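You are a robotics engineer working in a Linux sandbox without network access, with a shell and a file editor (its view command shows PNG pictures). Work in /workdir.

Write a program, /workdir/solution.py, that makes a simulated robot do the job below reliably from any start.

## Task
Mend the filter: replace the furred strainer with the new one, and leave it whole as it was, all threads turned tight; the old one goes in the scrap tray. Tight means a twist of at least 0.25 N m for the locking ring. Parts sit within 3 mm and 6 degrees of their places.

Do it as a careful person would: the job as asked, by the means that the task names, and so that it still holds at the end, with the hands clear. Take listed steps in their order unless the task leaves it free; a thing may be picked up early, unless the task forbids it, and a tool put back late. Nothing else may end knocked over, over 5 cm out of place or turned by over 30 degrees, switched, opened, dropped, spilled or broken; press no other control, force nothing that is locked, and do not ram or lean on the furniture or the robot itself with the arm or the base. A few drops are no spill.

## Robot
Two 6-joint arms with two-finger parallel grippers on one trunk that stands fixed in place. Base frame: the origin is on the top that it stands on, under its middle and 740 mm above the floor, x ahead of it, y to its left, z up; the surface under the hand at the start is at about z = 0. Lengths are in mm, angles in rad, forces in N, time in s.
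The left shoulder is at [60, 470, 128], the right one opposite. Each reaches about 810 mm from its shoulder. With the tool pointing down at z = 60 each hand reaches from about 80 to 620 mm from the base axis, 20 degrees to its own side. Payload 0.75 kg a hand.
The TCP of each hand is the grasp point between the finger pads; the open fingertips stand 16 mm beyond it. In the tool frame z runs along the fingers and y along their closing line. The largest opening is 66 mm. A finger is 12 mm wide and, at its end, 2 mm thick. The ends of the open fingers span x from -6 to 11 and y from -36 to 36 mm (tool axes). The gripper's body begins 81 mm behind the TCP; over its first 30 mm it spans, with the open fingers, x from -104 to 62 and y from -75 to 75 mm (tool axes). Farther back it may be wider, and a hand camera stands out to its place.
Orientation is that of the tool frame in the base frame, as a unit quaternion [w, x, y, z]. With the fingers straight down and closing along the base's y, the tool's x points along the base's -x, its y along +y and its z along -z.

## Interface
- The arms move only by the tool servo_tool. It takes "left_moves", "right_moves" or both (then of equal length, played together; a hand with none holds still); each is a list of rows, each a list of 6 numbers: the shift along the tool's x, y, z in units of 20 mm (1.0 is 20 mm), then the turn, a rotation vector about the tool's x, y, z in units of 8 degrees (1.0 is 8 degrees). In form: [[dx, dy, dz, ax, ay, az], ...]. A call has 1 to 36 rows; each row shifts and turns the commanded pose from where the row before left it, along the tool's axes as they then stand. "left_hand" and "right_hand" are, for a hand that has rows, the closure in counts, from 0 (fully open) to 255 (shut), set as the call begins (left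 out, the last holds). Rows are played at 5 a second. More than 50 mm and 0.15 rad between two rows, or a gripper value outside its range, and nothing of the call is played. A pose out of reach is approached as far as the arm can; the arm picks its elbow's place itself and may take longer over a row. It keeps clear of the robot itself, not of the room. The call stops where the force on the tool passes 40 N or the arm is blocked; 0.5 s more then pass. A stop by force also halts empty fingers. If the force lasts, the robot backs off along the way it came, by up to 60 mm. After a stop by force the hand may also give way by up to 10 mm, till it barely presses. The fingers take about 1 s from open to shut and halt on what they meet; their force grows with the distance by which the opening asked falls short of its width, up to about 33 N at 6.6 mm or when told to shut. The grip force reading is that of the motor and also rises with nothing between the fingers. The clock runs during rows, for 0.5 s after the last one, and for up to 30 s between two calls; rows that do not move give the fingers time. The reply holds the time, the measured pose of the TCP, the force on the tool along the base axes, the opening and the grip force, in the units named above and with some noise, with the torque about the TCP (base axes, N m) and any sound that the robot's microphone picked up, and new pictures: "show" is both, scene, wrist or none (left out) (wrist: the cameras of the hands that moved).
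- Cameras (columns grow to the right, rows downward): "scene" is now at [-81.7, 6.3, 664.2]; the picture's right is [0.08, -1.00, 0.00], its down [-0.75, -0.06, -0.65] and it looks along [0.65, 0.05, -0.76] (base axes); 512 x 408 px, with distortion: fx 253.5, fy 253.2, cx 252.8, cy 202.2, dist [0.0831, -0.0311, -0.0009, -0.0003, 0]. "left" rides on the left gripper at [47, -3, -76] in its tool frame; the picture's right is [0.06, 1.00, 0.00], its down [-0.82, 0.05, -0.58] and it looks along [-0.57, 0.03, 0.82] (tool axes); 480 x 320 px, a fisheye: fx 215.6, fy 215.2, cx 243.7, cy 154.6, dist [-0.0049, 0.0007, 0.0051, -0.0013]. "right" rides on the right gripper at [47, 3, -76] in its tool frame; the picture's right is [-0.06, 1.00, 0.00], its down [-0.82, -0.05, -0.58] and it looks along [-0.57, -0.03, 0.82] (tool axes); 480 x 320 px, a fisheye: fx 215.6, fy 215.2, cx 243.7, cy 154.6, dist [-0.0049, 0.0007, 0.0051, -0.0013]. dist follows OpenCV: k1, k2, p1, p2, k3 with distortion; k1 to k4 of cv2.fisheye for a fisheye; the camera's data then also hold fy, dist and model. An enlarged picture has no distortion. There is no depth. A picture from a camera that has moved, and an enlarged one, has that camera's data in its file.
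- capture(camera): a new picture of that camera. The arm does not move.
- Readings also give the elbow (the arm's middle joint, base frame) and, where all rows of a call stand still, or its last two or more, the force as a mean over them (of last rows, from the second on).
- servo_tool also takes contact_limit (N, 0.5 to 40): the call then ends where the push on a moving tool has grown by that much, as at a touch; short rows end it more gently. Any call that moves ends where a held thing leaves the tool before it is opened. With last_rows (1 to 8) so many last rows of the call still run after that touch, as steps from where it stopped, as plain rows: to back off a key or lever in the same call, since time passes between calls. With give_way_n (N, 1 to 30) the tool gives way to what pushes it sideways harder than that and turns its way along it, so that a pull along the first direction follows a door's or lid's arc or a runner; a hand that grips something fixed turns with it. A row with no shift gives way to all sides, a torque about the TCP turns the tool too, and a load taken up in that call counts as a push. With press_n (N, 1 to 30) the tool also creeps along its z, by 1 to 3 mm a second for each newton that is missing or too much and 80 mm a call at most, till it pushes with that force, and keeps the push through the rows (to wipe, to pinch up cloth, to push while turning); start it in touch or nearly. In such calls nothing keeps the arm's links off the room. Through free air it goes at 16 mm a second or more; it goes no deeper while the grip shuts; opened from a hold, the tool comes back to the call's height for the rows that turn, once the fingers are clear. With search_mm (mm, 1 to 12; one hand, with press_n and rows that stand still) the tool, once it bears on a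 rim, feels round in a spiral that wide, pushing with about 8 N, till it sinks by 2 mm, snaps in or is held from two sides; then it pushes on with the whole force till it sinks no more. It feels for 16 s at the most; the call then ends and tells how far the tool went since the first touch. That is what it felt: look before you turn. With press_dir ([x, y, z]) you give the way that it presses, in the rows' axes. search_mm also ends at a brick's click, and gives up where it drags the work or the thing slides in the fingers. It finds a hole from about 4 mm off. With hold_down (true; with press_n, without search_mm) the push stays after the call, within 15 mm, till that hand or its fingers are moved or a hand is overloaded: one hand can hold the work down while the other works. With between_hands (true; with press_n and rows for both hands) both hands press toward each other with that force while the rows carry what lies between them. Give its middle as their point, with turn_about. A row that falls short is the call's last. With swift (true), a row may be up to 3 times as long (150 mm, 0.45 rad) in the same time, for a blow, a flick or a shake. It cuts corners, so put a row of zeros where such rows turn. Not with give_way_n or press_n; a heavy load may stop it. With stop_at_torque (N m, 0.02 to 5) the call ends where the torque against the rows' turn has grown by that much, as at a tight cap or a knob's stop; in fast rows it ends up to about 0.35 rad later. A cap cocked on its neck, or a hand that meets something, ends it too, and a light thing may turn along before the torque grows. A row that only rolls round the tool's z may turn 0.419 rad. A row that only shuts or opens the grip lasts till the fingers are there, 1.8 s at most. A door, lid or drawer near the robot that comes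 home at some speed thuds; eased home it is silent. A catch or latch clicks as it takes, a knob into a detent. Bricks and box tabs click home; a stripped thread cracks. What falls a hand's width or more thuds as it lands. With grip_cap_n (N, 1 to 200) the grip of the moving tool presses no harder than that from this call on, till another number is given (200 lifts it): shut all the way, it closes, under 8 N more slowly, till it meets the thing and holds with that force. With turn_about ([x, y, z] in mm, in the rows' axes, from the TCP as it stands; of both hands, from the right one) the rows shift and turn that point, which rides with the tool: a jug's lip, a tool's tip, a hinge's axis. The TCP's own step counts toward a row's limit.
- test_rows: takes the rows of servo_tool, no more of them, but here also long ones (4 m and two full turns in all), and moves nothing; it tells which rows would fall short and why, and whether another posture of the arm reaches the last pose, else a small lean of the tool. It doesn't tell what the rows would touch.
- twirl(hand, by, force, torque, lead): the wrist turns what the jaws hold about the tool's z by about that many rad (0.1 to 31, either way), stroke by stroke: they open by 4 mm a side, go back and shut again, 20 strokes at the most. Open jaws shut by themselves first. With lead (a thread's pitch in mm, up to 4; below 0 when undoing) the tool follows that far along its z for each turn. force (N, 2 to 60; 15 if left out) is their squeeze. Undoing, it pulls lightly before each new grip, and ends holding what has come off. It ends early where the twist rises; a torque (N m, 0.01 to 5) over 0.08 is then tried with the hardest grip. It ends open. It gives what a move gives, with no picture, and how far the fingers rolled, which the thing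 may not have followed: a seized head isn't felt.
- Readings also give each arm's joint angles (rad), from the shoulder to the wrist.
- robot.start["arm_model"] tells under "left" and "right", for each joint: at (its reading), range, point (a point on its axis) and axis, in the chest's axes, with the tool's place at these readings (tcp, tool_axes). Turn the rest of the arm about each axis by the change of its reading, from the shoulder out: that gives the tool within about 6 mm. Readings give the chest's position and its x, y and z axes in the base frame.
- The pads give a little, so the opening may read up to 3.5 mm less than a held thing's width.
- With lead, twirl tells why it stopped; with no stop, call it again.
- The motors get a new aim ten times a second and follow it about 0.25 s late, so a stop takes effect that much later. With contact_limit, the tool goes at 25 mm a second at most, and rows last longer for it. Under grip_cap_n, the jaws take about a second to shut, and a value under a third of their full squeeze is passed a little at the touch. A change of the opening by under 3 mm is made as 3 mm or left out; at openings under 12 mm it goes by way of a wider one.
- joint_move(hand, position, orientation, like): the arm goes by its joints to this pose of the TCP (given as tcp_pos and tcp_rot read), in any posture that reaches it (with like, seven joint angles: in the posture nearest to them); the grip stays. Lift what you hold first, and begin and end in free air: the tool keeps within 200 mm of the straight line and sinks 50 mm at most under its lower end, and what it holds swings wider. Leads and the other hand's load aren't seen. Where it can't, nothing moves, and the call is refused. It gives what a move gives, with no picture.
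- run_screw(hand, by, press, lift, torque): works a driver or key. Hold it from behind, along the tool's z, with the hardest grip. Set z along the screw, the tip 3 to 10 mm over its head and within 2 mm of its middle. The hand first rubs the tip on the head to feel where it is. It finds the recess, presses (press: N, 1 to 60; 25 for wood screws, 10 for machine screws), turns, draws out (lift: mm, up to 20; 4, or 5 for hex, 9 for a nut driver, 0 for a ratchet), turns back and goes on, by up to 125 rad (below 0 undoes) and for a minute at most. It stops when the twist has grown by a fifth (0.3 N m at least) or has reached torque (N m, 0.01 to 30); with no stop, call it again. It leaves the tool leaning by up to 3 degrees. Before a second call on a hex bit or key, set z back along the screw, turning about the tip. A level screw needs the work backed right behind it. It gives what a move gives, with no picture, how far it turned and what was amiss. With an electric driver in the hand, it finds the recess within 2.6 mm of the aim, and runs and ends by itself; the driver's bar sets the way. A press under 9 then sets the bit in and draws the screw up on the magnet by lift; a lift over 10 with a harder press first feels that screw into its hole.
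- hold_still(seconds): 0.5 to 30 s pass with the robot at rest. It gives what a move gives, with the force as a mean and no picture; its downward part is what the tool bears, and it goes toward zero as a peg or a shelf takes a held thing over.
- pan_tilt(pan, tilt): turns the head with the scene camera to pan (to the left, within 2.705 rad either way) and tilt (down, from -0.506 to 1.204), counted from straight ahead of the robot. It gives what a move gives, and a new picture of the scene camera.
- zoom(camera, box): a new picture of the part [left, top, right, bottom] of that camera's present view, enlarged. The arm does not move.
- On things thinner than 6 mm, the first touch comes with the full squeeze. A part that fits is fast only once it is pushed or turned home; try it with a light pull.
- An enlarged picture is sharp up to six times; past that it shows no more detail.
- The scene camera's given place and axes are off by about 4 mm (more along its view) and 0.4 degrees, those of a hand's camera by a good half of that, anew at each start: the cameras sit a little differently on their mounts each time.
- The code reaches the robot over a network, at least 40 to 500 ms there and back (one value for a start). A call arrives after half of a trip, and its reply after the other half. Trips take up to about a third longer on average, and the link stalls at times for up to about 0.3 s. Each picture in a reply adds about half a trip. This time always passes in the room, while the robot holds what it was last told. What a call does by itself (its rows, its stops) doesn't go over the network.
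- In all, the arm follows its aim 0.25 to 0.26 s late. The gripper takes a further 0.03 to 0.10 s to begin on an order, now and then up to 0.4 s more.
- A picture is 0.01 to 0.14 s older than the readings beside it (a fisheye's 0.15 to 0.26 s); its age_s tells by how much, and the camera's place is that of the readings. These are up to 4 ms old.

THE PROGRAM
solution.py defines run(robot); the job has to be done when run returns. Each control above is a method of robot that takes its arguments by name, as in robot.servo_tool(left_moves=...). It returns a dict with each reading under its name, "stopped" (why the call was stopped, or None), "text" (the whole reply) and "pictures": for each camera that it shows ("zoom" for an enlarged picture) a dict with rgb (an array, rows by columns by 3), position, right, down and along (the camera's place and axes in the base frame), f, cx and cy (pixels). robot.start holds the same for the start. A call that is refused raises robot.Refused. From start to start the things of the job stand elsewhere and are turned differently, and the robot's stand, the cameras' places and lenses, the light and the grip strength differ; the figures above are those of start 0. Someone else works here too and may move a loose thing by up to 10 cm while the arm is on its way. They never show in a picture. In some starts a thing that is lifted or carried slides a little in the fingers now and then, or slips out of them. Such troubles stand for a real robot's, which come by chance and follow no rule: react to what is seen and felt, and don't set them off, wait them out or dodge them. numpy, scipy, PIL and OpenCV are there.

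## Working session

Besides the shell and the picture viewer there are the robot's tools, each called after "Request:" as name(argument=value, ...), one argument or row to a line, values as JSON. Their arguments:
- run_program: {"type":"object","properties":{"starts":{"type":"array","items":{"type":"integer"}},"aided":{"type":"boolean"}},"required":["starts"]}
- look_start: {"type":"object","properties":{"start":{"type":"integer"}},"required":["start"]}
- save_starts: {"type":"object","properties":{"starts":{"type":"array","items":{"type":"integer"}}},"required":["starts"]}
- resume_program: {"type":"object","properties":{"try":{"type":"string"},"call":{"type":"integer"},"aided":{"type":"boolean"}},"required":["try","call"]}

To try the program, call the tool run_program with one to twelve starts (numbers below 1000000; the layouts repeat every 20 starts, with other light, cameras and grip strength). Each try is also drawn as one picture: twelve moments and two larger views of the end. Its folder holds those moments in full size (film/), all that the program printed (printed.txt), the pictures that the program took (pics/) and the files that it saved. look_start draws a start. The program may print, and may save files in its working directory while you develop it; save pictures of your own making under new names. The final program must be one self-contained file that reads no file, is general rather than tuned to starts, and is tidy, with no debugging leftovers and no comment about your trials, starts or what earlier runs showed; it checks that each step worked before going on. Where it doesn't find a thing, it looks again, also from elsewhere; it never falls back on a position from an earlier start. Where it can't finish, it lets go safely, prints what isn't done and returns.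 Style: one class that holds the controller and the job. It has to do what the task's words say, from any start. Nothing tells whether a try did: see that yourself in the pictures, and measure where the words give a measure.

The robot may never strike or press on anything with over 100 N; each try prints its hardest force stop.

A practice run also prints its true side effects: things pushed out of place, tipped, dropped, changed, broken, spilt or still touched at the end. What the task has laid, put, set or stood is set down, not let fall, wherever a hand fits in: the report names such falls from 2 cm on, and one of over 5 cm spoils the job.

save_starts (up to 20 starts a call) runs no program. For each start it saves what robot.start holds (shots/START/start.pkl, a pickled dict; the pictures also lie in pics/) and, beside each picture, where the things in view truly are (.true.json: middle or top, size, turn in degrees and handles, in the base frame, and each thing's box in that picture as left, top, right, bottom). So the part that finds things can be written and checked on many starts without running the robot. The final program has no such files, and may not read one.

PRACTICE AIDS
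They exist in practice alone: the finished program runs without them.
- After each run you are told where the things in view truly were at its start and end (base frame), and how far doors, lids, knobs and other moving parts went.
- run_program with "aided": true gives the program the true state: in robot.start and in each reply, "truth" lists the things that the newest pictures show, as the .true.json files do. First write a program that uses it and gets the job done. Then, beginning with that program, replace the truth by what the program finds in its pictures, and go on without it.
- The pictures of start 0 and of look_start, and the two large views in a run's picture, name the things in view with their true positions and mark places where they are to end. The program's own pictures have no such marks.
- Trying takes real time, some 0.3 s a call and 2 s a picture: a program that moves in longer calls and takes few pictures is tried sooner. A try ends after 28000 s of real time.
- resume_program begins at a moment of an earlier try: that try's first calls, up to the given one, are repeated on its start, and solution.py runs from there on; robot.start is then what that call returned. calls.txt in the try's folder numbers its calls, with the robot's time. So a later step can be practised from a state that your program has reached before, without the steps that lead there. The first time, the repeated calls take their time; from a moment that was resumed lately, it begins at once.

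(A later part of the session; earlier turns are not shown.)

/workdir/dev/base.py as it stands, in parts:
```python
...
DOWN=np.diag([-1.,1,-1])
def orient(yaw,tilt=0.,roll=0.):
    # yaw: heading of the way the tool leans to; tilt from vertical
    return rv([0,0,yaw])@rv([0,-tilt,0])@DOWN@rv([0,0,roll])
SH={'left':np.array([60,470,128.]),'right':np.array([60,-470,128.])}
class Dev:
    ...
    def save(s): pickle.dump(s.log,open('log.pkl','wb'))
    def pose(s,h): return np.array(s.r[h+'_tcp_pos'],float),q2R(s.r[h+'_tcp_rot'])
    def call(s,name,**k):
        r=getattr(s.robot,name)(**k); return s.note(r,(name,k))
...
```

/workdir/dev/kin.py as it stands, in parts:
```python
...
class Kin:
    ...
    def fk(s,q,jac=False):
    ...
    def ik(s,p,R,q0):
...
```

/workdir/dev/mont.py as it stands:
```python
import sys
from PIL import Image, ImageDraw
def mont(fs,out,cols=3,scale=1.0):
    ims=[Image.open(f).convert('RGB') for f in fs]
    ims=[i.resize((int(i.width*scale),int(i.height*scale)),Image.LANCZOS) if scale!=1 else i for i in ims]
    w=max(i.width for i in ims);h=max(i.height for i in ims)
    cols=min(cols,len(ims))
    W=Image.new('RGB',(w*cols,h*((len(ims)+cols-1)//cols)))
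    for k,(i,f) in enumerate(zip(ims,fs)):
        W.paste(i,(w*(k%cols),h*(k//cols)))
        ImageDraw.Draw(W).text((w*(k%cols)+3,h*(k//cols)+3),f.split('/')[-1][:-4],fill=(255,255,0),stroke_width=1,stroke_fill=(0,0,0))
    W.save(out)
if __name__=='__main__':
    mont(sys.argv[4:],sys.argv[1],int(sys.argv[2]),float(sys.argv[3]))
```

View /tmp/a.png

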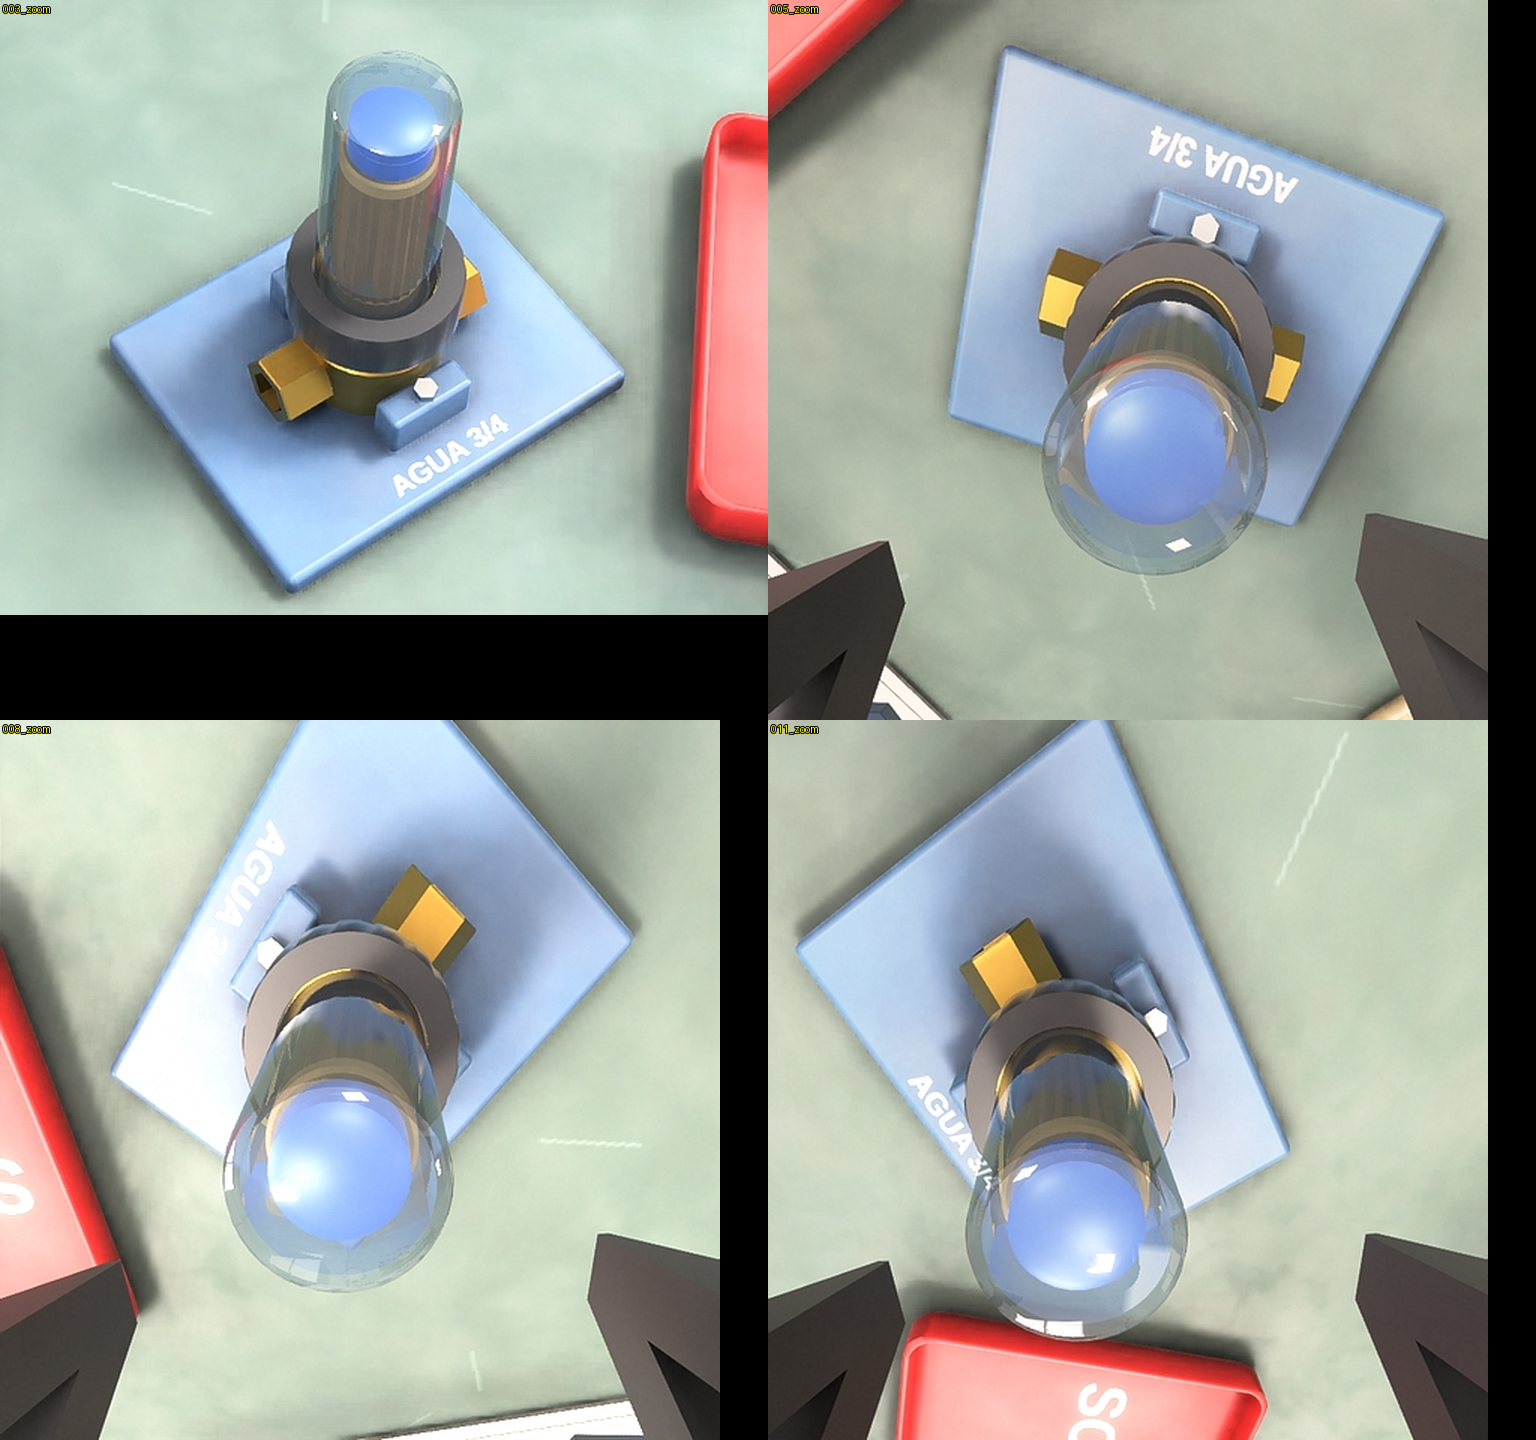

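```bash
cd /workdir; cat > dev/vis0.py <<'EOF'
import numpy as np, cv2, json
from scipy.spatial.transform import Rotation as Rot
from scipy.ndimage import map_coordinates, gaussian_filter1d
from scipy.optimize import least_squares
def rv(v): return Rot.from_rotvec(v).as_matrix()
def lg(R): return Rot.from_matrix(R).as_rotvec()
def loadpic(f):
    p=json.load(open(f[:-4]+'.json')); p['rgb']=cv2.imread(f)[:,:,::-1].copy(); return p
class View:
    def __init__(s,p):
        s.rgb=p['rgb']; s.p=np.array(p['position'],float)
        s.R=Rot.from_matrix(np.array([p['right'],p['down'],p['along']],float).T).as_matrix()
        s.f=np.array([p['f'],p.get('fy',p['f'])]); s.c=np.array([p['cx'],p['cy']])
        s.model=p.get('model'); s.k=np.array(p.get('dist',[0]*5),float)
        s.im=s.rgb.astype(np.float32)
    def proj(s,Pc):
        x,y,z=Pc[...,0],Pc[...,1],Pc[...,2]; k=s.k
        if s.model=='fisheye':
            r=np.hypot(x,y)+1e-9; t=np.arctan2(r,z); t2=t*t
            g=t*(1+t2*(k[0]+t2*(k[1]+t2*(k[2]+t2*k[3]))))/r
            a,b=x*g,y*g
        else:
            z=np.maximum(z,1e-3); a,b=x/z,y/z
            if s.model=='radial':
                r2=a*a+b*b; g=1+r2*(k[0]+r2*(k[1]+r2*k[4]))
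                a,b=a*g+2*k[2]*a*b+k[3]*(r2+2*a*a),b*g+k[2]*(r2+2*b*b)+2*k[3]*a*b
        return np.stack([a,b],-1)*s.f+s.c
    def w2(s,P): return s.proj((np.asarray(P,float)-s.p)@s.R)
def unit(v): return v/np.linalg.norm(v,axis=-1,keepdims=True)
def plate_pts(eye,hx=70,hy=55,t=10,r=2.,n=24):
    P=[];T=[];N=[]
    for ax,sg in ((0,1),(0,-1),(1,1),(1,-1)):
        h=(hx,hy); o=np.zeros(3);o[ax]=sg; e=np.zeros(3);e[1-ax]=1
        z=r if eye@o>h[ax] else t-r
        p=o*(h[ax]-r)+[0,0,z]+np.linspace(-1,1,n)[:,None]*e*(h[1-ax]-6)
        nn=unit(np.cross(e,p-eye)); nn*=np.sign(nn@(o+[0,0,1 if z>r else -1]))[:,None]
        P.append(p+r*nn);N.append(nn);T.append(np.tile(e,(n,1)))
    return np.vstack(P),np.vstack(T),np.vstack(N)
def circle_pts(eye,r,z,n=48,half=0):
    a=np.arange(n)*2*np.pi/n
    o=np.c_[np.cos(a),np.sin(a),0*a]; P=o*r+[0,0,z]; T=np.c_[-np.sin(a),np.cos(a),0*a]
    front=((eye-P)*o).sum(1)>0
    k=np.ones(n,bool) if half==0 else front if half>0 else ~front
    return P[k],T[k],o[k]
def hidden(eye,P,r,z0,z1):
    d=P-eye; 
    with np.errstate(all='ignore'):
        ta=(z0-eye[2])/d[:,2]; tb=(z1-eye[2])/d[:,2]
    lo=np.clip(np.minimum(ta,tb),0,1);hi=np.clip(np.maximum(ta,tb),0,1)
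    t=np.clip(-(d[:,:2]@eye[:2])/(d[:,:2]**2).sum(1),lo,hi)
    return (hi>lo)&(np.linalg.norm(eye[:2]+t[:,None]*d[:,:2],axis=1)<r)
def search(F,uv,n,w,sig=1.0):
    s=np.arange(-w-3,w+3.01,.5); tt=np.c_[-n[:,1],n[:,0]]
    prof=0
    for o in (-1.5,0,1.5):
        q=uv[:,None]+s[None,:,None]*n[:,None]+o*tt[:,None]
        prof=prof+map_coordinates(F,[q[...,1],q[...,0]],order=1,mode='nearest')/3
    g=-gaussian_filter1d(prof,sig*2,axis=1,order=1)*2
    g=g[:,6:-6];s=s[6:-6]
    i=np.clip(g.argmax(1),1,len(s)-2);k=np.arange(len(i))
    a,b,c=g[k,i-1],g[k,i],g[k,i+1]
    return s[i]+.5*np.clip(.5*(a-c)/(a-2*b+c-1e-9),-1,1),b
EOF
cat > /tmp/a.py <<'EOF'
import sys,glob; sys.path.insert(0,'dev')
from vis0 import *
np.set_printoptions(precision=2,suppress=True,linewidth=160)
def fit(v,c,yaw,T=10,rr=2,cap=(13,142),draw=None):
    R0=rv([0,0,yaw]);p0=np.r_[c,0.]
    im=cv2.GaussianBlur(v.im,(0,0),.6)
    F=(im[...,2]-im[...,1])/(im.sum(2)+30)*3
    F2=(im[...,2]-im[...,0])/(im.sum(2)+30)*3
    Rc=v.R.T@R0;pc=v.R.T@(p0-v.p)
    sc=v.f[0]/550
    for w in (60,30,15,8,4,3,3):
        eye=-Rc.T@pc
        P,Tg,N=plate_pts(eye,t=T,r=rr)
        k=~(hidden(eye,P,24,50,155)|hidden(eye,P,32,10,66)); P,Tg,N=P[k],Tg[k],N[k]
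        if w<=15:
            a,b,c_=circle_pts(eye,cap[0],cap[1],half=-1); P=np.r_[P,a];Tg=np.r_[Tg,b];N=np.r_[N,c_]
        pr=lambda P,R=Rc,p=pc: v.proj(P@R.T+p)
        uv=pr(P);t=unit(pr(P+.1*Tg)-uv);n=np.c_[-t[:,1],t[:,0]];n*=np.sign(((pr(P+.1*N)-uv)*n).sum(1))[:,None]
        k=(uv>4).all(1)&(uv<np.array(F.shape[::-1])-4).all(1);P,uv,n=P[k],uv[k],n[k]
        off,st=search(F,uv,n,max(2,int(w*sc)));tg=uv+off[:,None]*n
        k=st>0.008;P,n,tg=P[k],n[k],tg[k]
        def res(x):
            r=((pr(P,Rc@rv(x[3:]/100),pc+x[:3])-tg)*n).sum(1)
            return np.r_[r,x*(.3 if w>15 else .01)]
        o=least_squares(res,np.zeros(6),loss='cauchy',f_scale=max(.4,w*sc/10))
        Rc,pc=Rc@rv(o.x[3:]/100),pc+o.x[:3]
    r=o.fun[:-6]
    if draw:
        I=cv2.resize(v.rgb[:,:,::-1],None,fx=2,fy=2,interpolation=cv2.INTER_CUBIC)
        for q in v.proj(P@Rc.T+pc): cv2.circle(I,tuple(int(x) for x in (q*2+.5).round()),2,(0,0,255),-1)
        for q in tg: cv2.circle(I,tuple(int(x) for x in (q*2+.5).round()),1,(0,255,0),-1)
        cv2.imwrite(draw,I)
    Rw=R0@Rc.T; pw=p0-Rw@pc
    return pw,Rw,np.median(np.abs(r)),len(r),np.mean(np.minimum(r*r,1))
if __name__=='__main__':
  fs=sorted(glob.glob('runs/004_start0/pics/*zoom.png'))[:9]+['runs/003_start0/pics/054_zoom.png']
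  for f in fs:
    v=View(loadpic(f))
    pw,Rw,m,n,_=fit(v,[314,-22],np.radians(-52),draw='/tmp/f'+f[-12:])
    tcp=np.array([-47,-3,76]) 
    print(f[-12:],'dp',pw-v.p,'drot',np.degrees(lg(Rw@v.R.T)),'in cam',np.degrees(lg(v.R.T@Rw)),round(m,2),n)
EOF
python3 /tmp/a.py; python3 dev/mont.py /tmp/a.png 2 .75 /tmp/f003_zoom.png /tmp/f005_zoom.png /tmp/f016_zoom.png /tmp/f054_zoom.png
```

```text
003_zoom.png dp [-6.17  0.22  9.5 ] drot [ 0.09  0.23 -0.07] in cam [-0.23 -0.03  0.12] 0.13 104
005_zoom.png dp [-4.55  7.08 -3.97] drot [-2.   -4.13 -1.38] in cam [-0.63 -4.53 -1.45] 0.07 104
008_zoom.png dp [-3.81  7.49 -6.9 ] drot [-1.44 -3.98 -1.44] in cam [-4.17 -1.35  0.88] 0.09 81
011_zoom.png dp [-3.61  7.47 -5.12] drot [-1.16 -4.38 -1.29] in cam [-1.86  2.63  3.44] 0.06 92
013_zoom.png dp [-3.64  6.68 -2.67] drot [-1.14 -4.73 -1.31] in cam [1.22 3.07 3.8 ] 0.08 90
016_zoom.png dp [-4.06  7.54 -6.24] drot [-1.21 -4.2  -1.34] in cam [-3.62  1.22  2.5 ] 0.06 89
020_zoom.png dp [-6.07  5.35 -3.2 ] drot [-1.2  -4.93 -2.42] in cam [1.56 2.01 5.01] 0.08 94
022_zoom.png dp [-5.71  5.2  -3.1 ] drot [-1.2  -4.96 -2.38] in cam [1.58 2.   5.02] 0.06 93
024_zoom.png dp [-5.85  5.21 -3.21] drot [-1.22 -4.97 -2.38] in cam [1.57 2.   5.04] 0.07 93
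054_zoom.png dp [2.08 5.29 3.58] drot [-0.51 -0.06 -0.47] in cam [-0.48 -0.5  -0.06] 0.3 99
```

View /tmp/a.png

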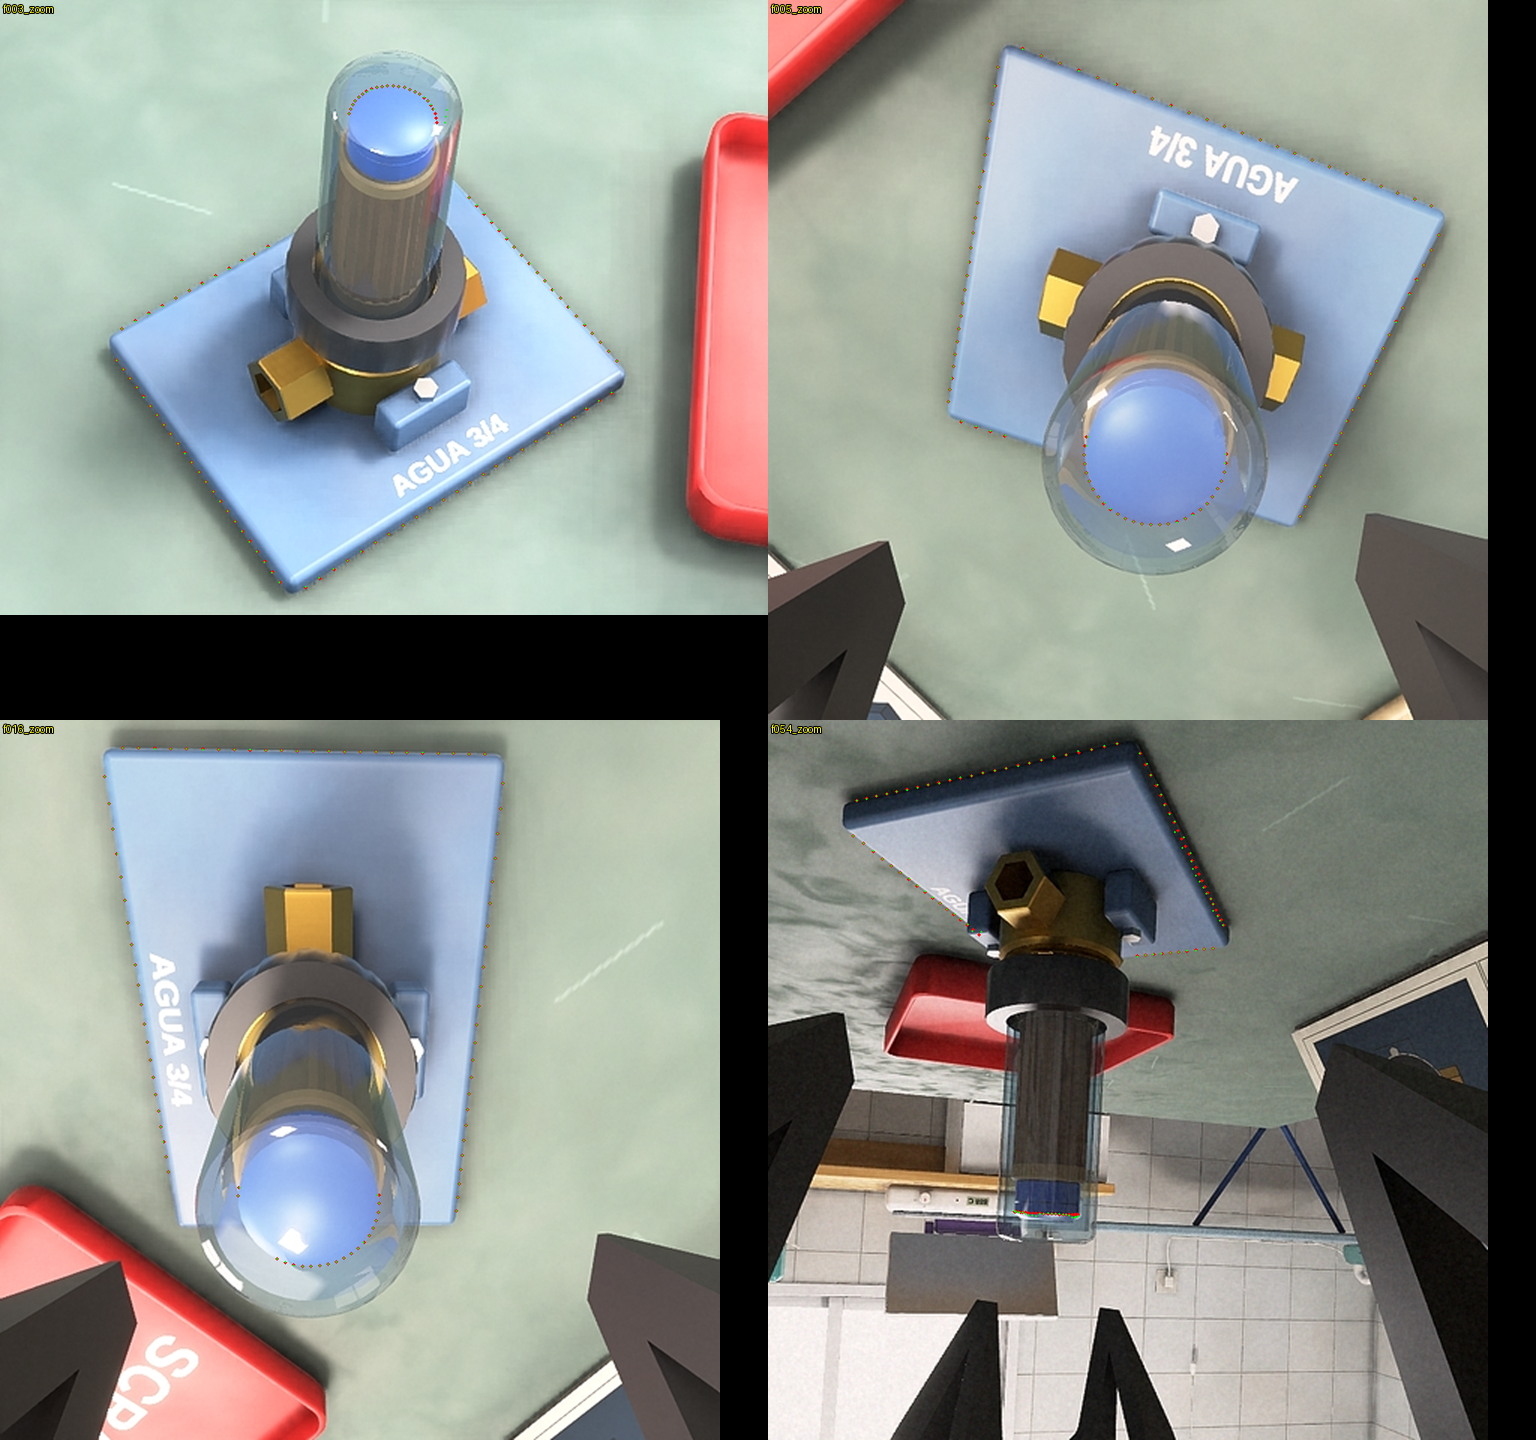

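```bash
cd /workdir; cat > dev/base2.py <<'EOF'
class Dev2(Dev):
    def __init__(s,robot,start0=None):
        super().__init__(robot)
        s.K={h:Kin(start0 or robot.start,h) for h in SH}
        s.qc={h:s.K[h].ik(*s.cmd[h],s.q(h))[0] for h in SH}
    def q(s,h):
        return s.K[h].ik(*s.pose(h),np.array(s.r[h+'_joint angles'])[J])[0]
    def qraw(s,h): return np.array(s.r[h+'_joint angles'])[J]
    def play(s,h,qs,grip=None,still=0,**k):
        rows=[]
        for q in qs:
            p,R=s.K[h].fk(q); p0,R0=s.cmd[h]
            rows.append([float(x) for x in np.r_[R0.T@(p-p0)/20,lg(R0.T@R)/np.radians(8)]])
            s.cmd[h]=(p,R); s.qc[h]=np.array(q)
        rows+=[[0.]*6]*still
        while rows:
            a={h+'_moves':rows[:36]}; rows=rows[36:]
            if grip is not None: a[h+'_hand']=grip
            r=s.call('servo_tool',**a,**k)
            if r['stopped']:
                print('STOP',r['stopped']); s.rebase(h); break
        return r
    def rebase(s,h):
        s.cmd[h]=s.pose(h); s.qc[h]=s.q(h)
    def jgo(s,h,q,step=25.,n=None,**k):
        q0=s.qc[h]
        if n is None: n=int(np.ceil(max(np.abs(q-q0)[:5].max()/.07,abs(q-q0)[5]/.1,np.linalg.norm(s.K[h].fk(q)[0]-s.cmd[h][0])/step,1)))
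        return s.play(h,[q0+(q-q0)*(i+1)/n for i in range(n)],**k)
    def solve(s,h,p,R,roll=0.):
        q0=np.array([s.qc[h][0],.3,1.2,0,1.5,roll*(1 if h=='right' else -1)])
        q,e=s.K[h].ik(np.array(p,float),R,q0)
        assert e<.5,('unreachable',p,e)
        return q
EOF
cat > dev/e3.py <<'EOF'
def run(robot):
    d=Dev2(robot)
    h='right'
    d.jgo('left',d.solve('left',[250,330,250],DOWN))
    for p,tilt in (([314,-22,200],0),([250,-120,200],0),([314,-22,200],.6)):
        yaw=np.arctan2(p[1]+470,p[0]-60)
        q0=d.solve(h,p,orient(yaw,tilt))
        d.jgo(h,q0)
        print('q0',q0)
        seq=[0]+list(range(3,46,3))+list(range(42,-46,-3))+[-20,0,20,40,20,0,-20,0]
        for k in seq:
            d.jgo(h,q0+k*1e-3*np.array([.5,1,-1.,.5,1,.5]),n=1)
            print(k,np.round((d.qraw(h)-q0)*1000),np.round((d.qraw(h)-d.qc[h])*1000),d.r[h+'_contact_force'],d.r[h+'_moment'])
    d.save()
EOF
cat dev/base.py dev/kin.py dev/base2.py dev/e3.py > solution.py
```

```text
(no output)
```

Request:
run_program(
  starts=[0],
)

```text
start 0: the program ran to its end; ended at 190 s after 166 calls; force stops 0; side effects: none; picture: runs/005_start0/film.png
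truly, at the start (base frame, mm): inlet filter head middle [314.0, -22.0, 36.0], turned -52.0 degrees; new strainer middle [278.0, 219.0, 43.0], turned -78.0 degrees; centring cap middle [314.0, -22.0, 136.0], turned -52.0 degrees; filter bowl middle [314.0, -22.0, 103.0], turned -52.0 degrees; locking ring middle [314.0, -22.0, 54.0], turned -52.0 degrees; furred strainer middle [314.0, -22.0, 97.0], turned -52.0 degrees; scrap top [329.0, -214.0, 4.0], turned -96.0 degrees; scrap tray middle [329.0, -214.0, 13.0], turned -96.0 degrees; cartridge tray middle [325.0, 285.0, 7.0], turned -78.0 degrees; filter leaflet middle [605.0, 40.0, 133.0], turned -90.0 degrees
truly, at the end (base frame, mm): inlet filter head middle [314.0, -22.0, 36.0], turned -52.0 degrees; new strainer middle [278.0, 219.0, 43.0], turned -78.0 degrees; centring cap middle [314.0, -22.0, 136.0], turned -52.0 degrees; filter bowl middle [314.0, -22.0, 103.0], turned -52.0 degrees; locking ring middle [314.0, -22.0, 54.0], turned -52.0 degrees; furred strainer middle [314.0, -22.0, 97.0], turned -52.0 degrees; scrap top [329.0, -214.0, 4.0], turned -96.0 degrees; cartridge tray middle [325.0, 285.0, 7.0], turned -78.0 degrees; scrap tray middle [329.0, -214.0, 13.0], turned -96.0 degrees; filter leaflet middle [605.0, 40.0, 133.0], turned -90.0 degrees
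   3.] [ 7. 16. -5. -3.  6.  0.] [2.7, 5.5, 1.1] [-0.01, 0.06, 0.04]
3 [ 8. 16. -4. -2.  5.  3.] [ 6. 13. -1. -3.  2.  2.] [1.9, 5.4, 0.7] [-0.03, 0.03, 0.03]
0 [ 6. 15. -3. -2.  5.  3.] [ 6. 15. -3. -2.  5.  3.] [2.6, 5.6, 1.3] [-0.03, 0.04, -0.06]
-3 [ 3. 13. -3. -3.  5. -5.] [ 4. 16. -6. -1.  8. -3.] [1.8, 3.4, 0.1] [0.05, -0.01, -0.03]
-6 [ 1.  8.  3. -7. -0. -3.] [ 4. 14. -3. -4.  6.  0.] [1.5, 4.0, 0.9] [-0.02, 0.01, 0.01]
-9 [-1.  6.  3. -7. -0. -3.] [ 3. 15. -6. -2.  9.  2.] [2.3, 4.9, 0.8] [-0.08, 0.02, -0.03]
-12 [-1.  4.  3. -9. -0. -5.] [ 5. 16. -9. -3. 12.  1.] [2.7, 4.5, 0.3] [0.02, 0.07, -0.03]
-15 [ -6.  -1.  11.  -5. -13. -14.] [ 1. 14. -4.  3.  2. -6.] [1.7, 4.5, 1.4] [-0.05, 0.0, -0.04]
-18 [ -6.  -5.  13. -14. -13.  -9.] [ 3. 13. -5. -5.  5.  0.] [2.3, 4.2, 2.0] [-0.03, 0.05, -0.01]
-21 [ -6.  -5.  15. -16. -13.  -9.] [ 4. 16. -6. -5.  8.  2.] [2.3, 4.2, -0.2] [0.08, 0.0, 0.02]
-24 [ -8.  -8.  18. -12. -23. -14.] [ 4. 16. -6.  0.  1. -2.] [2.1, 6.3, 0.9] [-0.07, 0.04, -0.05]
-27 [-10. -10.  20. -10. -23. -17.] [ 3. 17. -7.  4.  4. -3.] [2.6, 5.5, 1.1] [-0.02, 0.01, -0.01]
-30 [-11. -13.  22. -10. -23. -21.] [ 4. 17. -8.  5.  7. -6.] [1.6, 4.6, 0.5] [0.0, 0.01, -0.03]
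-33 [-13. -13.  22. -14. -23. -23.] [  3.  20. -11.   3.  10.  -6.] [2.4, 4.8, 2.2] [0.0, 0.0, 0.02]
-36 [-15. -20.  32. -14. -35. -26.] [ 3. 16. -4.  4.  1. -8.] [2.3, 4.1, 2.1] [-0.04, 0.02, -0.04]
-39 [-15. -24.  34. -23. -35. -21.] [ 4. 15. -5. -3.  4. -1.] [2.4, 4.5, 1.7] [-0.08, 0.04, 0.01]
-42 [-15. -26.  36. -24. -35. -21.] [ 6. 16. -6. -3.  7.  0.] [1.9, 3.1, -0.2] [0.07, -0.05, -0.01]
-45 [-20. -31.  41. -17. -44. -30.] [ 2. 14. -4.  6.  1. -7.] [2.0, 5.4, 1.1] [-0.07, 0.02, -0.03]
-20 [-13. -27.  34. -17. -21. -10.] [-3. -7. 14. -7. -1.  0.] [-1.9, -4.9, -1.7] [0.06, -0.03, -0.03]
0 [-6. -6. 13. -9. -0. -3.] [-6. -6. 13. -9. -0. -3.] [-1.9, -5.3, -1.5] [0.03, -0.1, 0.05]
20 [ 3. 15. -6.  5. 19. -2.] [ -7.  -5.  14.  -5.  -1. -12.] [-2.3, -5.1, -2.7] [0.01, -0.05, 0.04]
40 [ 15.  32. -25.  12.  38.  17.] [-5. -8. 15. -8. -2. -3.] [-1.9, -5.0, -1.4] [0.03, -0.03, 0.07]
20 [ 15.  32. -25.   9.  22.  16.] [ 5. 12. -5. -1.  2.  6.] [2.5, 4.0, 0.6] [-0.03, 0.07, -0.03]
0 [  4.  18. -10.  -3.  10.   3.] [  4.  18. -10.  -3.  10.   3.] [2.6, 5.3, 1.5] [0.0, 0.04, -0.06]
-20 [ -8.  -5.  13.  -9. -16. -14.] [ 2. 15. -7.  1.  4. -4.] [2.2, 5.4, 0.4] [-0.08, 0.07, -0.03]
0 [ -8.  -6.  16.  -3.  -4. -14.] [ -8.  -6.  16.  -3.  -4. -14.] [-2.4, -4.5, -2.3] [0.02, -0.07, 0.08]
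```

```bash
cd /workdir; cat > dev/plot.py <<'EOF'
import numpy as np, cv2
COL=[(200,0,0),(0,150,0),(0,0,220),(180,0,180),(0,150,180),(80,80,80)]
def panel(series,w=380,h=280,title='',dots=True):
    I=np.full((h,w,3),255,np.uint8)
    X=np.concatenate([s[0] for s in series]);Y=np.concatenate([s[1] for s in series])
    x0,x1,y0,y1=X.min(),X.max()+1e-9,Y.min(),Y.max()+1e-9
    f=lambda x,y:(int(35+(x-x0)/(x1-x0)*(w-45)),int(h-20-(y-y0)/(y1-y0)*(h-40)))
    if y0<0<y1: cv2.line(I,f(x0,0),f(x1,0),(200,200,200))
    for k,(x,y) in enumerate(series):
        P=[f(a,b) for a,b in zip(x,y)]
        cv2.polylines(I,[np.array(P)],False,COL[k%6],1,cv2.LINE_AA)
        if dots:
            for p in P: cv2.circle(I,p,2,COL[k%6],-1)
    t=lambda s,p:cv2.putText(I,s,p,0,.4,(0,0,0),1,cv2.LINE_AA)
    t(title,(60,12));t('%.3g'%y1,(0,24));t('%.3g'%y0,(0,h-22));t('%.3g'%x0,(30,h-5));t('%.3g'%x1,(w-40,h-5))
    return I
def grid(ps,cols,out):
    while len(ps)%cols: ps.append(np.zeros_like(ps[0]))
    cv2.imwrite(out,np.vstack([np.hstack(ps[i:i+cols]) for i in range(0,len(ps),cols)]))
EOF
cat > /tmp/a.py <<'EOF'
import sys,re; sys.path.insert(0,'dev')
from plot import *
T=open('runs/005_start0/printed.txt').read().split('q0')[1:]
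ps=[]
for t in T:
    L=t.strip().split('\n');print(L[0])
    D=np.array([[float(x) for x in re.findall(r'-?\d+\.?\d*',l)] for l in L[1:]])
    for j in range(6):
        ps.append(panel([(D[:,1+j]-D[:,7+j],D[:,7+j])],w=250,h=230,title='err j%d vs cmd'%j))
grid(ps,6,'/tmp/a.png')
EOF
python3 /tmp/a.py
```

```text
[ 1.06  0.61  0.75  0.    1.78 -0.  ]
[ 1.07  0.13  1.5   0.    1.51 -0.  ]
[ 1.06  0.16  1.58 -0.    0.81 -0.  ]
```

View /tmp/a.png

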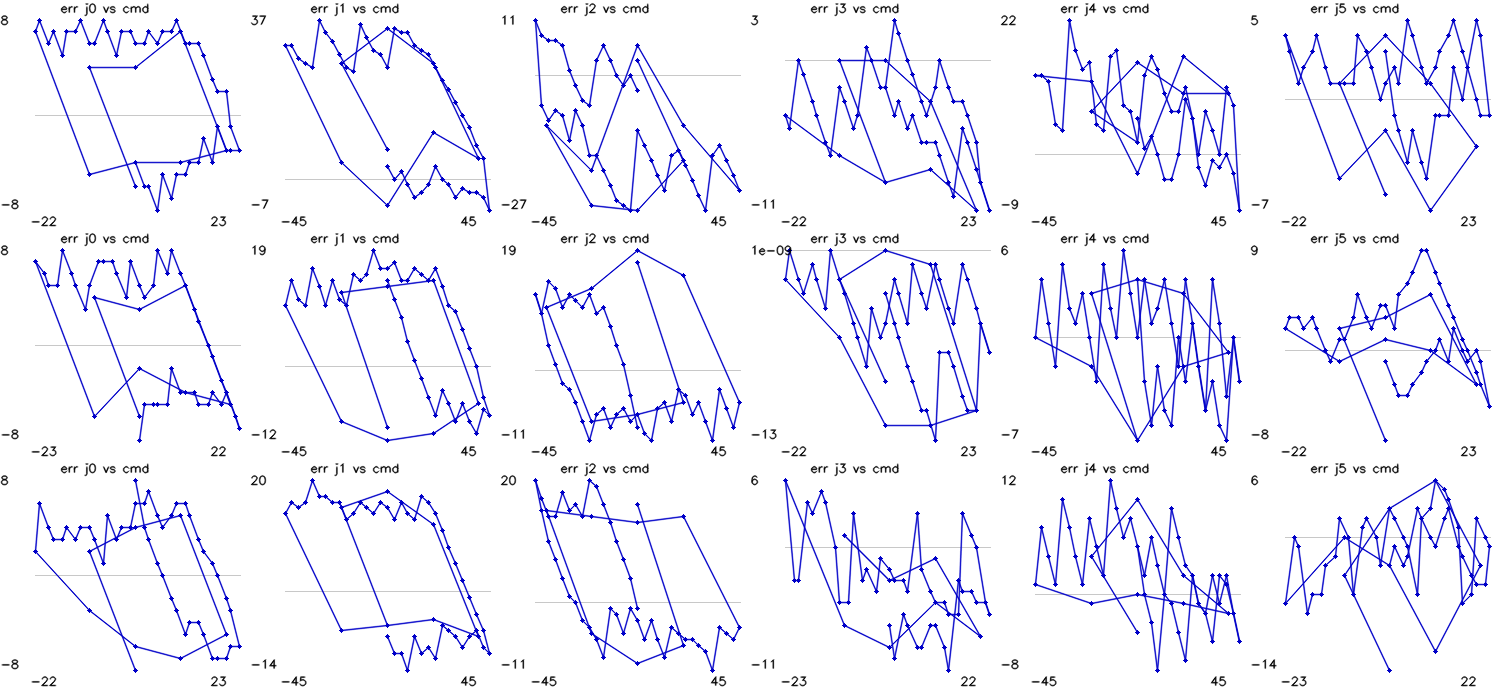

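```bash
cd /workdir; cat >> dev/base2.py <<'EOF'
    def shoot(s,h,P,margin=10):
        """zoom of hand camera round world points P (by the readings)"""
        p,R=s.pose(h); pic=s.log[0][1]['pictures'][h] if s.pic0 is None else s.pic0[h]
        v=View(pic); p0,R0=s.pose0[h]
        v.p=p+R@R0.T@(v.p-p0); v.R=R@R0.T@v.R
        uv=v.w2(P); lo=np.clip(uv.min(0)-margin,0,[480,320]); hi=np.clip(uv.max(0)+margin,0,[480,320])
        return s.call('zoom',camera=h,box=[int(lo[0]),int(lo[1]),int(hi[0]),int(hi[1])])['pictures']['zoom']
    pic0=None
EOF
sed -i "s/        s.qc={h:s.K\[h\].ik/        s.pose0={h:s.pose(h) for h in SH}\n&/" dev/base2.py
cat > dev/e4.py <<'EOF'
def run(robot):
    d=Dev2(robot)
    c=np.array(d.truth['filter bowl']['centre'][:2]); c3=np.r_[c,0]; Ry=rv([0,0,np.radians(d.truth['inlet filter head']['yaw'])])
    P=np.array([[x,y,5] for x in(-70,70) for y in(-55,55)]+[[0,0,150]])@Ry.T+c3
    park={h:d.solve(h,[200,sg*180+sg*150,200],DOWN) for h,sg in(('left',1),('right',-1))}
    for h in SH: d.jgo(h,park[h])
    for h,sg in(('right',-1),('left',1)):
        yaw=np.arctan2(c[1]-sg*470,c[0]-60); u=np.array([np.cos(yaw),np.sin(yaw),0])
        d.jgo(h,d.solve(h,[110,sg*170,110],orient(-sg*1.2)))
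        for g in (0,100,200):
            d.jgo(h,d.qc[h],grip=g,still=6)
            d.call('zoom',camera=h,box=[130,80,360,260])
        d.jgo(h,d.solve(h,[110,sg*170,220],orient(-sg*1.2)),grip=0)
        for roll in (0,1.2,2.4,-1.2,-2.4):
            d.jgo(h,d.solve(h,c3+[0,0,190],orient(yaw,0,roll),roll),still=1); d.shoot(h,P)
        for tilt,back,z,dy in ((0,100,200,0),(0,60,100,0),(0,0,190,0),(20,0,200,0),(20,60,150,0),(40,60,150,0),(40,80,100,0),(40,80,180,.6),(40,80,180,-.6),(0,100,280,0),(0,180,120,0)):
            uu=rv([0,0,dy])@u
            if (tilt,back,z)==(0,0,190): d.jgo(h,d.solve(h,c3-60*u+[0,0,190],orient(yaw)))
            if (tilt,back,z)==(20,60,150): d.jgo(h,d.solve(h,c3-60*u+[0,0,200],orient(yaw,.35)))
            d.jgo(h,d.solve(h,c3-back*uu+[0,0,z],orient(yaw+dy,np.radians(tilt))),still=1); d.shoot(h,P)
        d.jgo(h,d.solve(h,c3-180*u+[0,0,220],orient(yaw)))
        d.jgo(h,park[h])
    d.save()
EOF
cat dev/base.py dev/kin.py dev/vis0.py dev/base2.py dev/e4.py > solution.py
```

```text
(no output)
```

Request:
run_program(
  starts=[0,6,12],
  aided=true,
)

```text
start 0: the program crashed; ended at 114 s after 55 calls; force stops 0; side effects: none; picture: runs/006_start0/film.png
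truly, at the start (base frame, mm): inlet filter head middle [314.0, -22.0, 36.0], turned -52.0 degrees; new strainer middle [278.0, 219.0, 43.0], turned -78.0 degrees; centring cap middle [314.0, -22.0, 136.0], turned -52.0 degrees; filter bowl middle [314.0, -22.0, 103.0], turned -52.0 degrees; locking ring middle [314.0, -22.0, 54.0], turned -52.0 degrees; furred strainer middle [314.0, -22.0, 97.0], turned -52.0 degrees; scrap top [329.0, -214.0, 4.0], turned -96.0 degrees; scrap tray middle [329.0, -214.0, 13.0], turned -96.0 degrees; cartridge tray middle [325.0, 285.0, 7.0], turned -78.0 degrees; filter leaflet middle [605.0, 40.0, 133.0], turned -90.0 degrees
truly, at the end (base frame, mm): inlet filter head middle [314.0, -22.0, 36.0], turned -52.0 degrees; new strainer middle [278.0, 219.0, 43.0], turned -78.0 degrees; centring cap middle [314.0, -22.0, 136.0], turned -52.0 degrees; filter bowl middle [314.0, -22.0, 103.0], turned -52.0 degrees; locking ring middle [314.0, -22.0, 54.0], turned -52.0 degrees; furred strainer middle [314.0, -22.0, 97.0], turned -52.0 degrees; scrap top [329.0, -214.0, 4.0], turned -96.0 degrees; scrap tray middle [329.0, -214.0, 13.0], turned -96.0 degrees; cartridge tray middle [325.0, 285.0, 7.0], turned -78.0 degrees
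Traceback (most recent call last):
  File "solution.py", line 205, in run
    d.jgo(h,d.solve(h,c3+[0,0,190],orient(yaw,0,roll),roll),still=1); d.shoot(h,P)
            ~~~~~~~^^^^^^^^^^^^^^^^^^^^^^^^^^^^^^^^^^^^^^^^
  File "solution.py", line 181, in solve
    assert e<.5,('unreachable',p,e)
           ^^^^
AssertionError: ('unreachable', array([314., -22., 190.]), np.float64(6.9824243393264345))

start 6: the program ran to its end; ended at 173 s after 92 calls; force stops 0; side effects: none; picture: runs/006_start6/film.png
truly, at the start (base frame, mm): inlet filter head middle [272.0, -14.0, 36.0], turned -104.0 degrees; new strainer middle [252.0, 274.0, 43.0], turned -99.0 degrees; centring cap middle [272.0, -14.0, 136.0], turned -104.0 degrees; filter bowl middle [272.0, -14.0, 103.0], turned -104.0 degrees; locking ring middle [272.0, -14.0, 54.0], turned -104.0 degrees; furred strainer middle [272.0, -14.0, 97.0], turned -104.0 degrees; scrap top [337.0, -236.0, 4.0], turned -90.0 degrees; scrap tray middle [337.0, -236.0, 13.0], turned -90.0 degrees; cartridge tray middle [320.0, 319.0, 7.0], turned -99.0 degrees; filter leaflet middle [610.0, 48.0, 133.0], turned -90.0 degrees
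truly, at the end (base frame, mm): inlet filter head middle [272.0, -14.0, 36.0], turned -104.0 degrees; new strainer middle [252.0, 274.0, 43.0], turned -99.0 degrees; centring cap middle [272.0, -14.0, 136.0], turned -104.0 degrees; filter bowl middle [272.0, -14.0, 103.0], turned -104.0 degrees; locking ring middle [272.0, -14.0, 54.0], turned -104.0 degrees; furred strainer middle [272.0, -14.0, 97.0], turned -104.0 degrees; scrap top [337.0, -236.0, 4.0], turned -90.0 degrees; cartridge tray middle [320.0, 319.0, 7.0], turned -99.0 degrees; scrap tray middle [337.0, -236.0, 13.0], turned -90.0 degrees

start 12: the program crashed; ended at 93 s after 47 calls; force stops 0; side effects: none; picture: runs/006_start12/film.png
truly, at the start (base frame, mm): inlet filter head middle [208.0, -27.0, 36.0], turned -45.0 degrees; new strainer middle [230.0, 222.0, 43.0], turned -90.0 degrees; centring cap middle [208.0, -27.0, 136.0], turned -45.0 degrees; filter bowl middle [208.0, -27.0, 103.0], turned -45.0 degrees; locking ring middle [208.0, -27.0, 54.0], turned -45.0 degrees; furred strainer middle [208.0, -27.0, 97.0], turned -45.0 degrees; scrap top [320.0, -288.0, 4.0], turned -118.0 degrees; scrap tray middle [320.0, -288.0, 13.0], turned -118.0 degrees; filter leaflet middle [555.0, -15.0, 133.0], turned -89.0 degrees; cartridge tray middle [290.0, 277.0, 7.0], turned -90.0 degrees
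truly, at the end (base frame, mm): inlet filter head middle [208.0, -27.0, 36.0], turned -45.0 degrees; new strainer middle [230.0, 222.0, 43.0], turned -90.0 degrees; centring cap middle [208.0, -27.0, 136.0], turned -45.0 degrees; filter bowl middle [208.0, -27.0, 103.0], turned -45.0 degrees; locking ring middle [208.0, -27.0, 54.0], turned -45.0 degrees; furred strainer middle [208.0, -27.0, 97.0], turned -45.0 degrees; scrap top [320.0, -288.0, 4.0], turned -118.0 degrees; cartridge tray middle [290.0, 277.0, 7.0], turned -90.0 degrees; scrap tray middle [320.0, -288.0, 13.0], turned -118.0 degrees
Traceback (most recent call last):
  File "solution.py", line 212, in run
    d.jgo(h,park[h])
    ~~~~~^^^^^^^^^^^
  File "solution.py", line 177, in jgo
    return s.play(h,[q0+(q-q0)*(i+1)/n for i in range(n)],**k)
           ~~~~~~^^^^^^^^^^^^^^^^^^^^^^^^^^^^^^^^^^^^^^^^^^^^^
  File "solution.py", line 168, in play
    r=s.call('servo_tool',**a,**k)
  File "solution.py", line 26, in call
    r=getattr(s.robot,name)(**k); return s.note(r,(name,k))
Refused: row 1 steps farther than a row can; nothing moved
```

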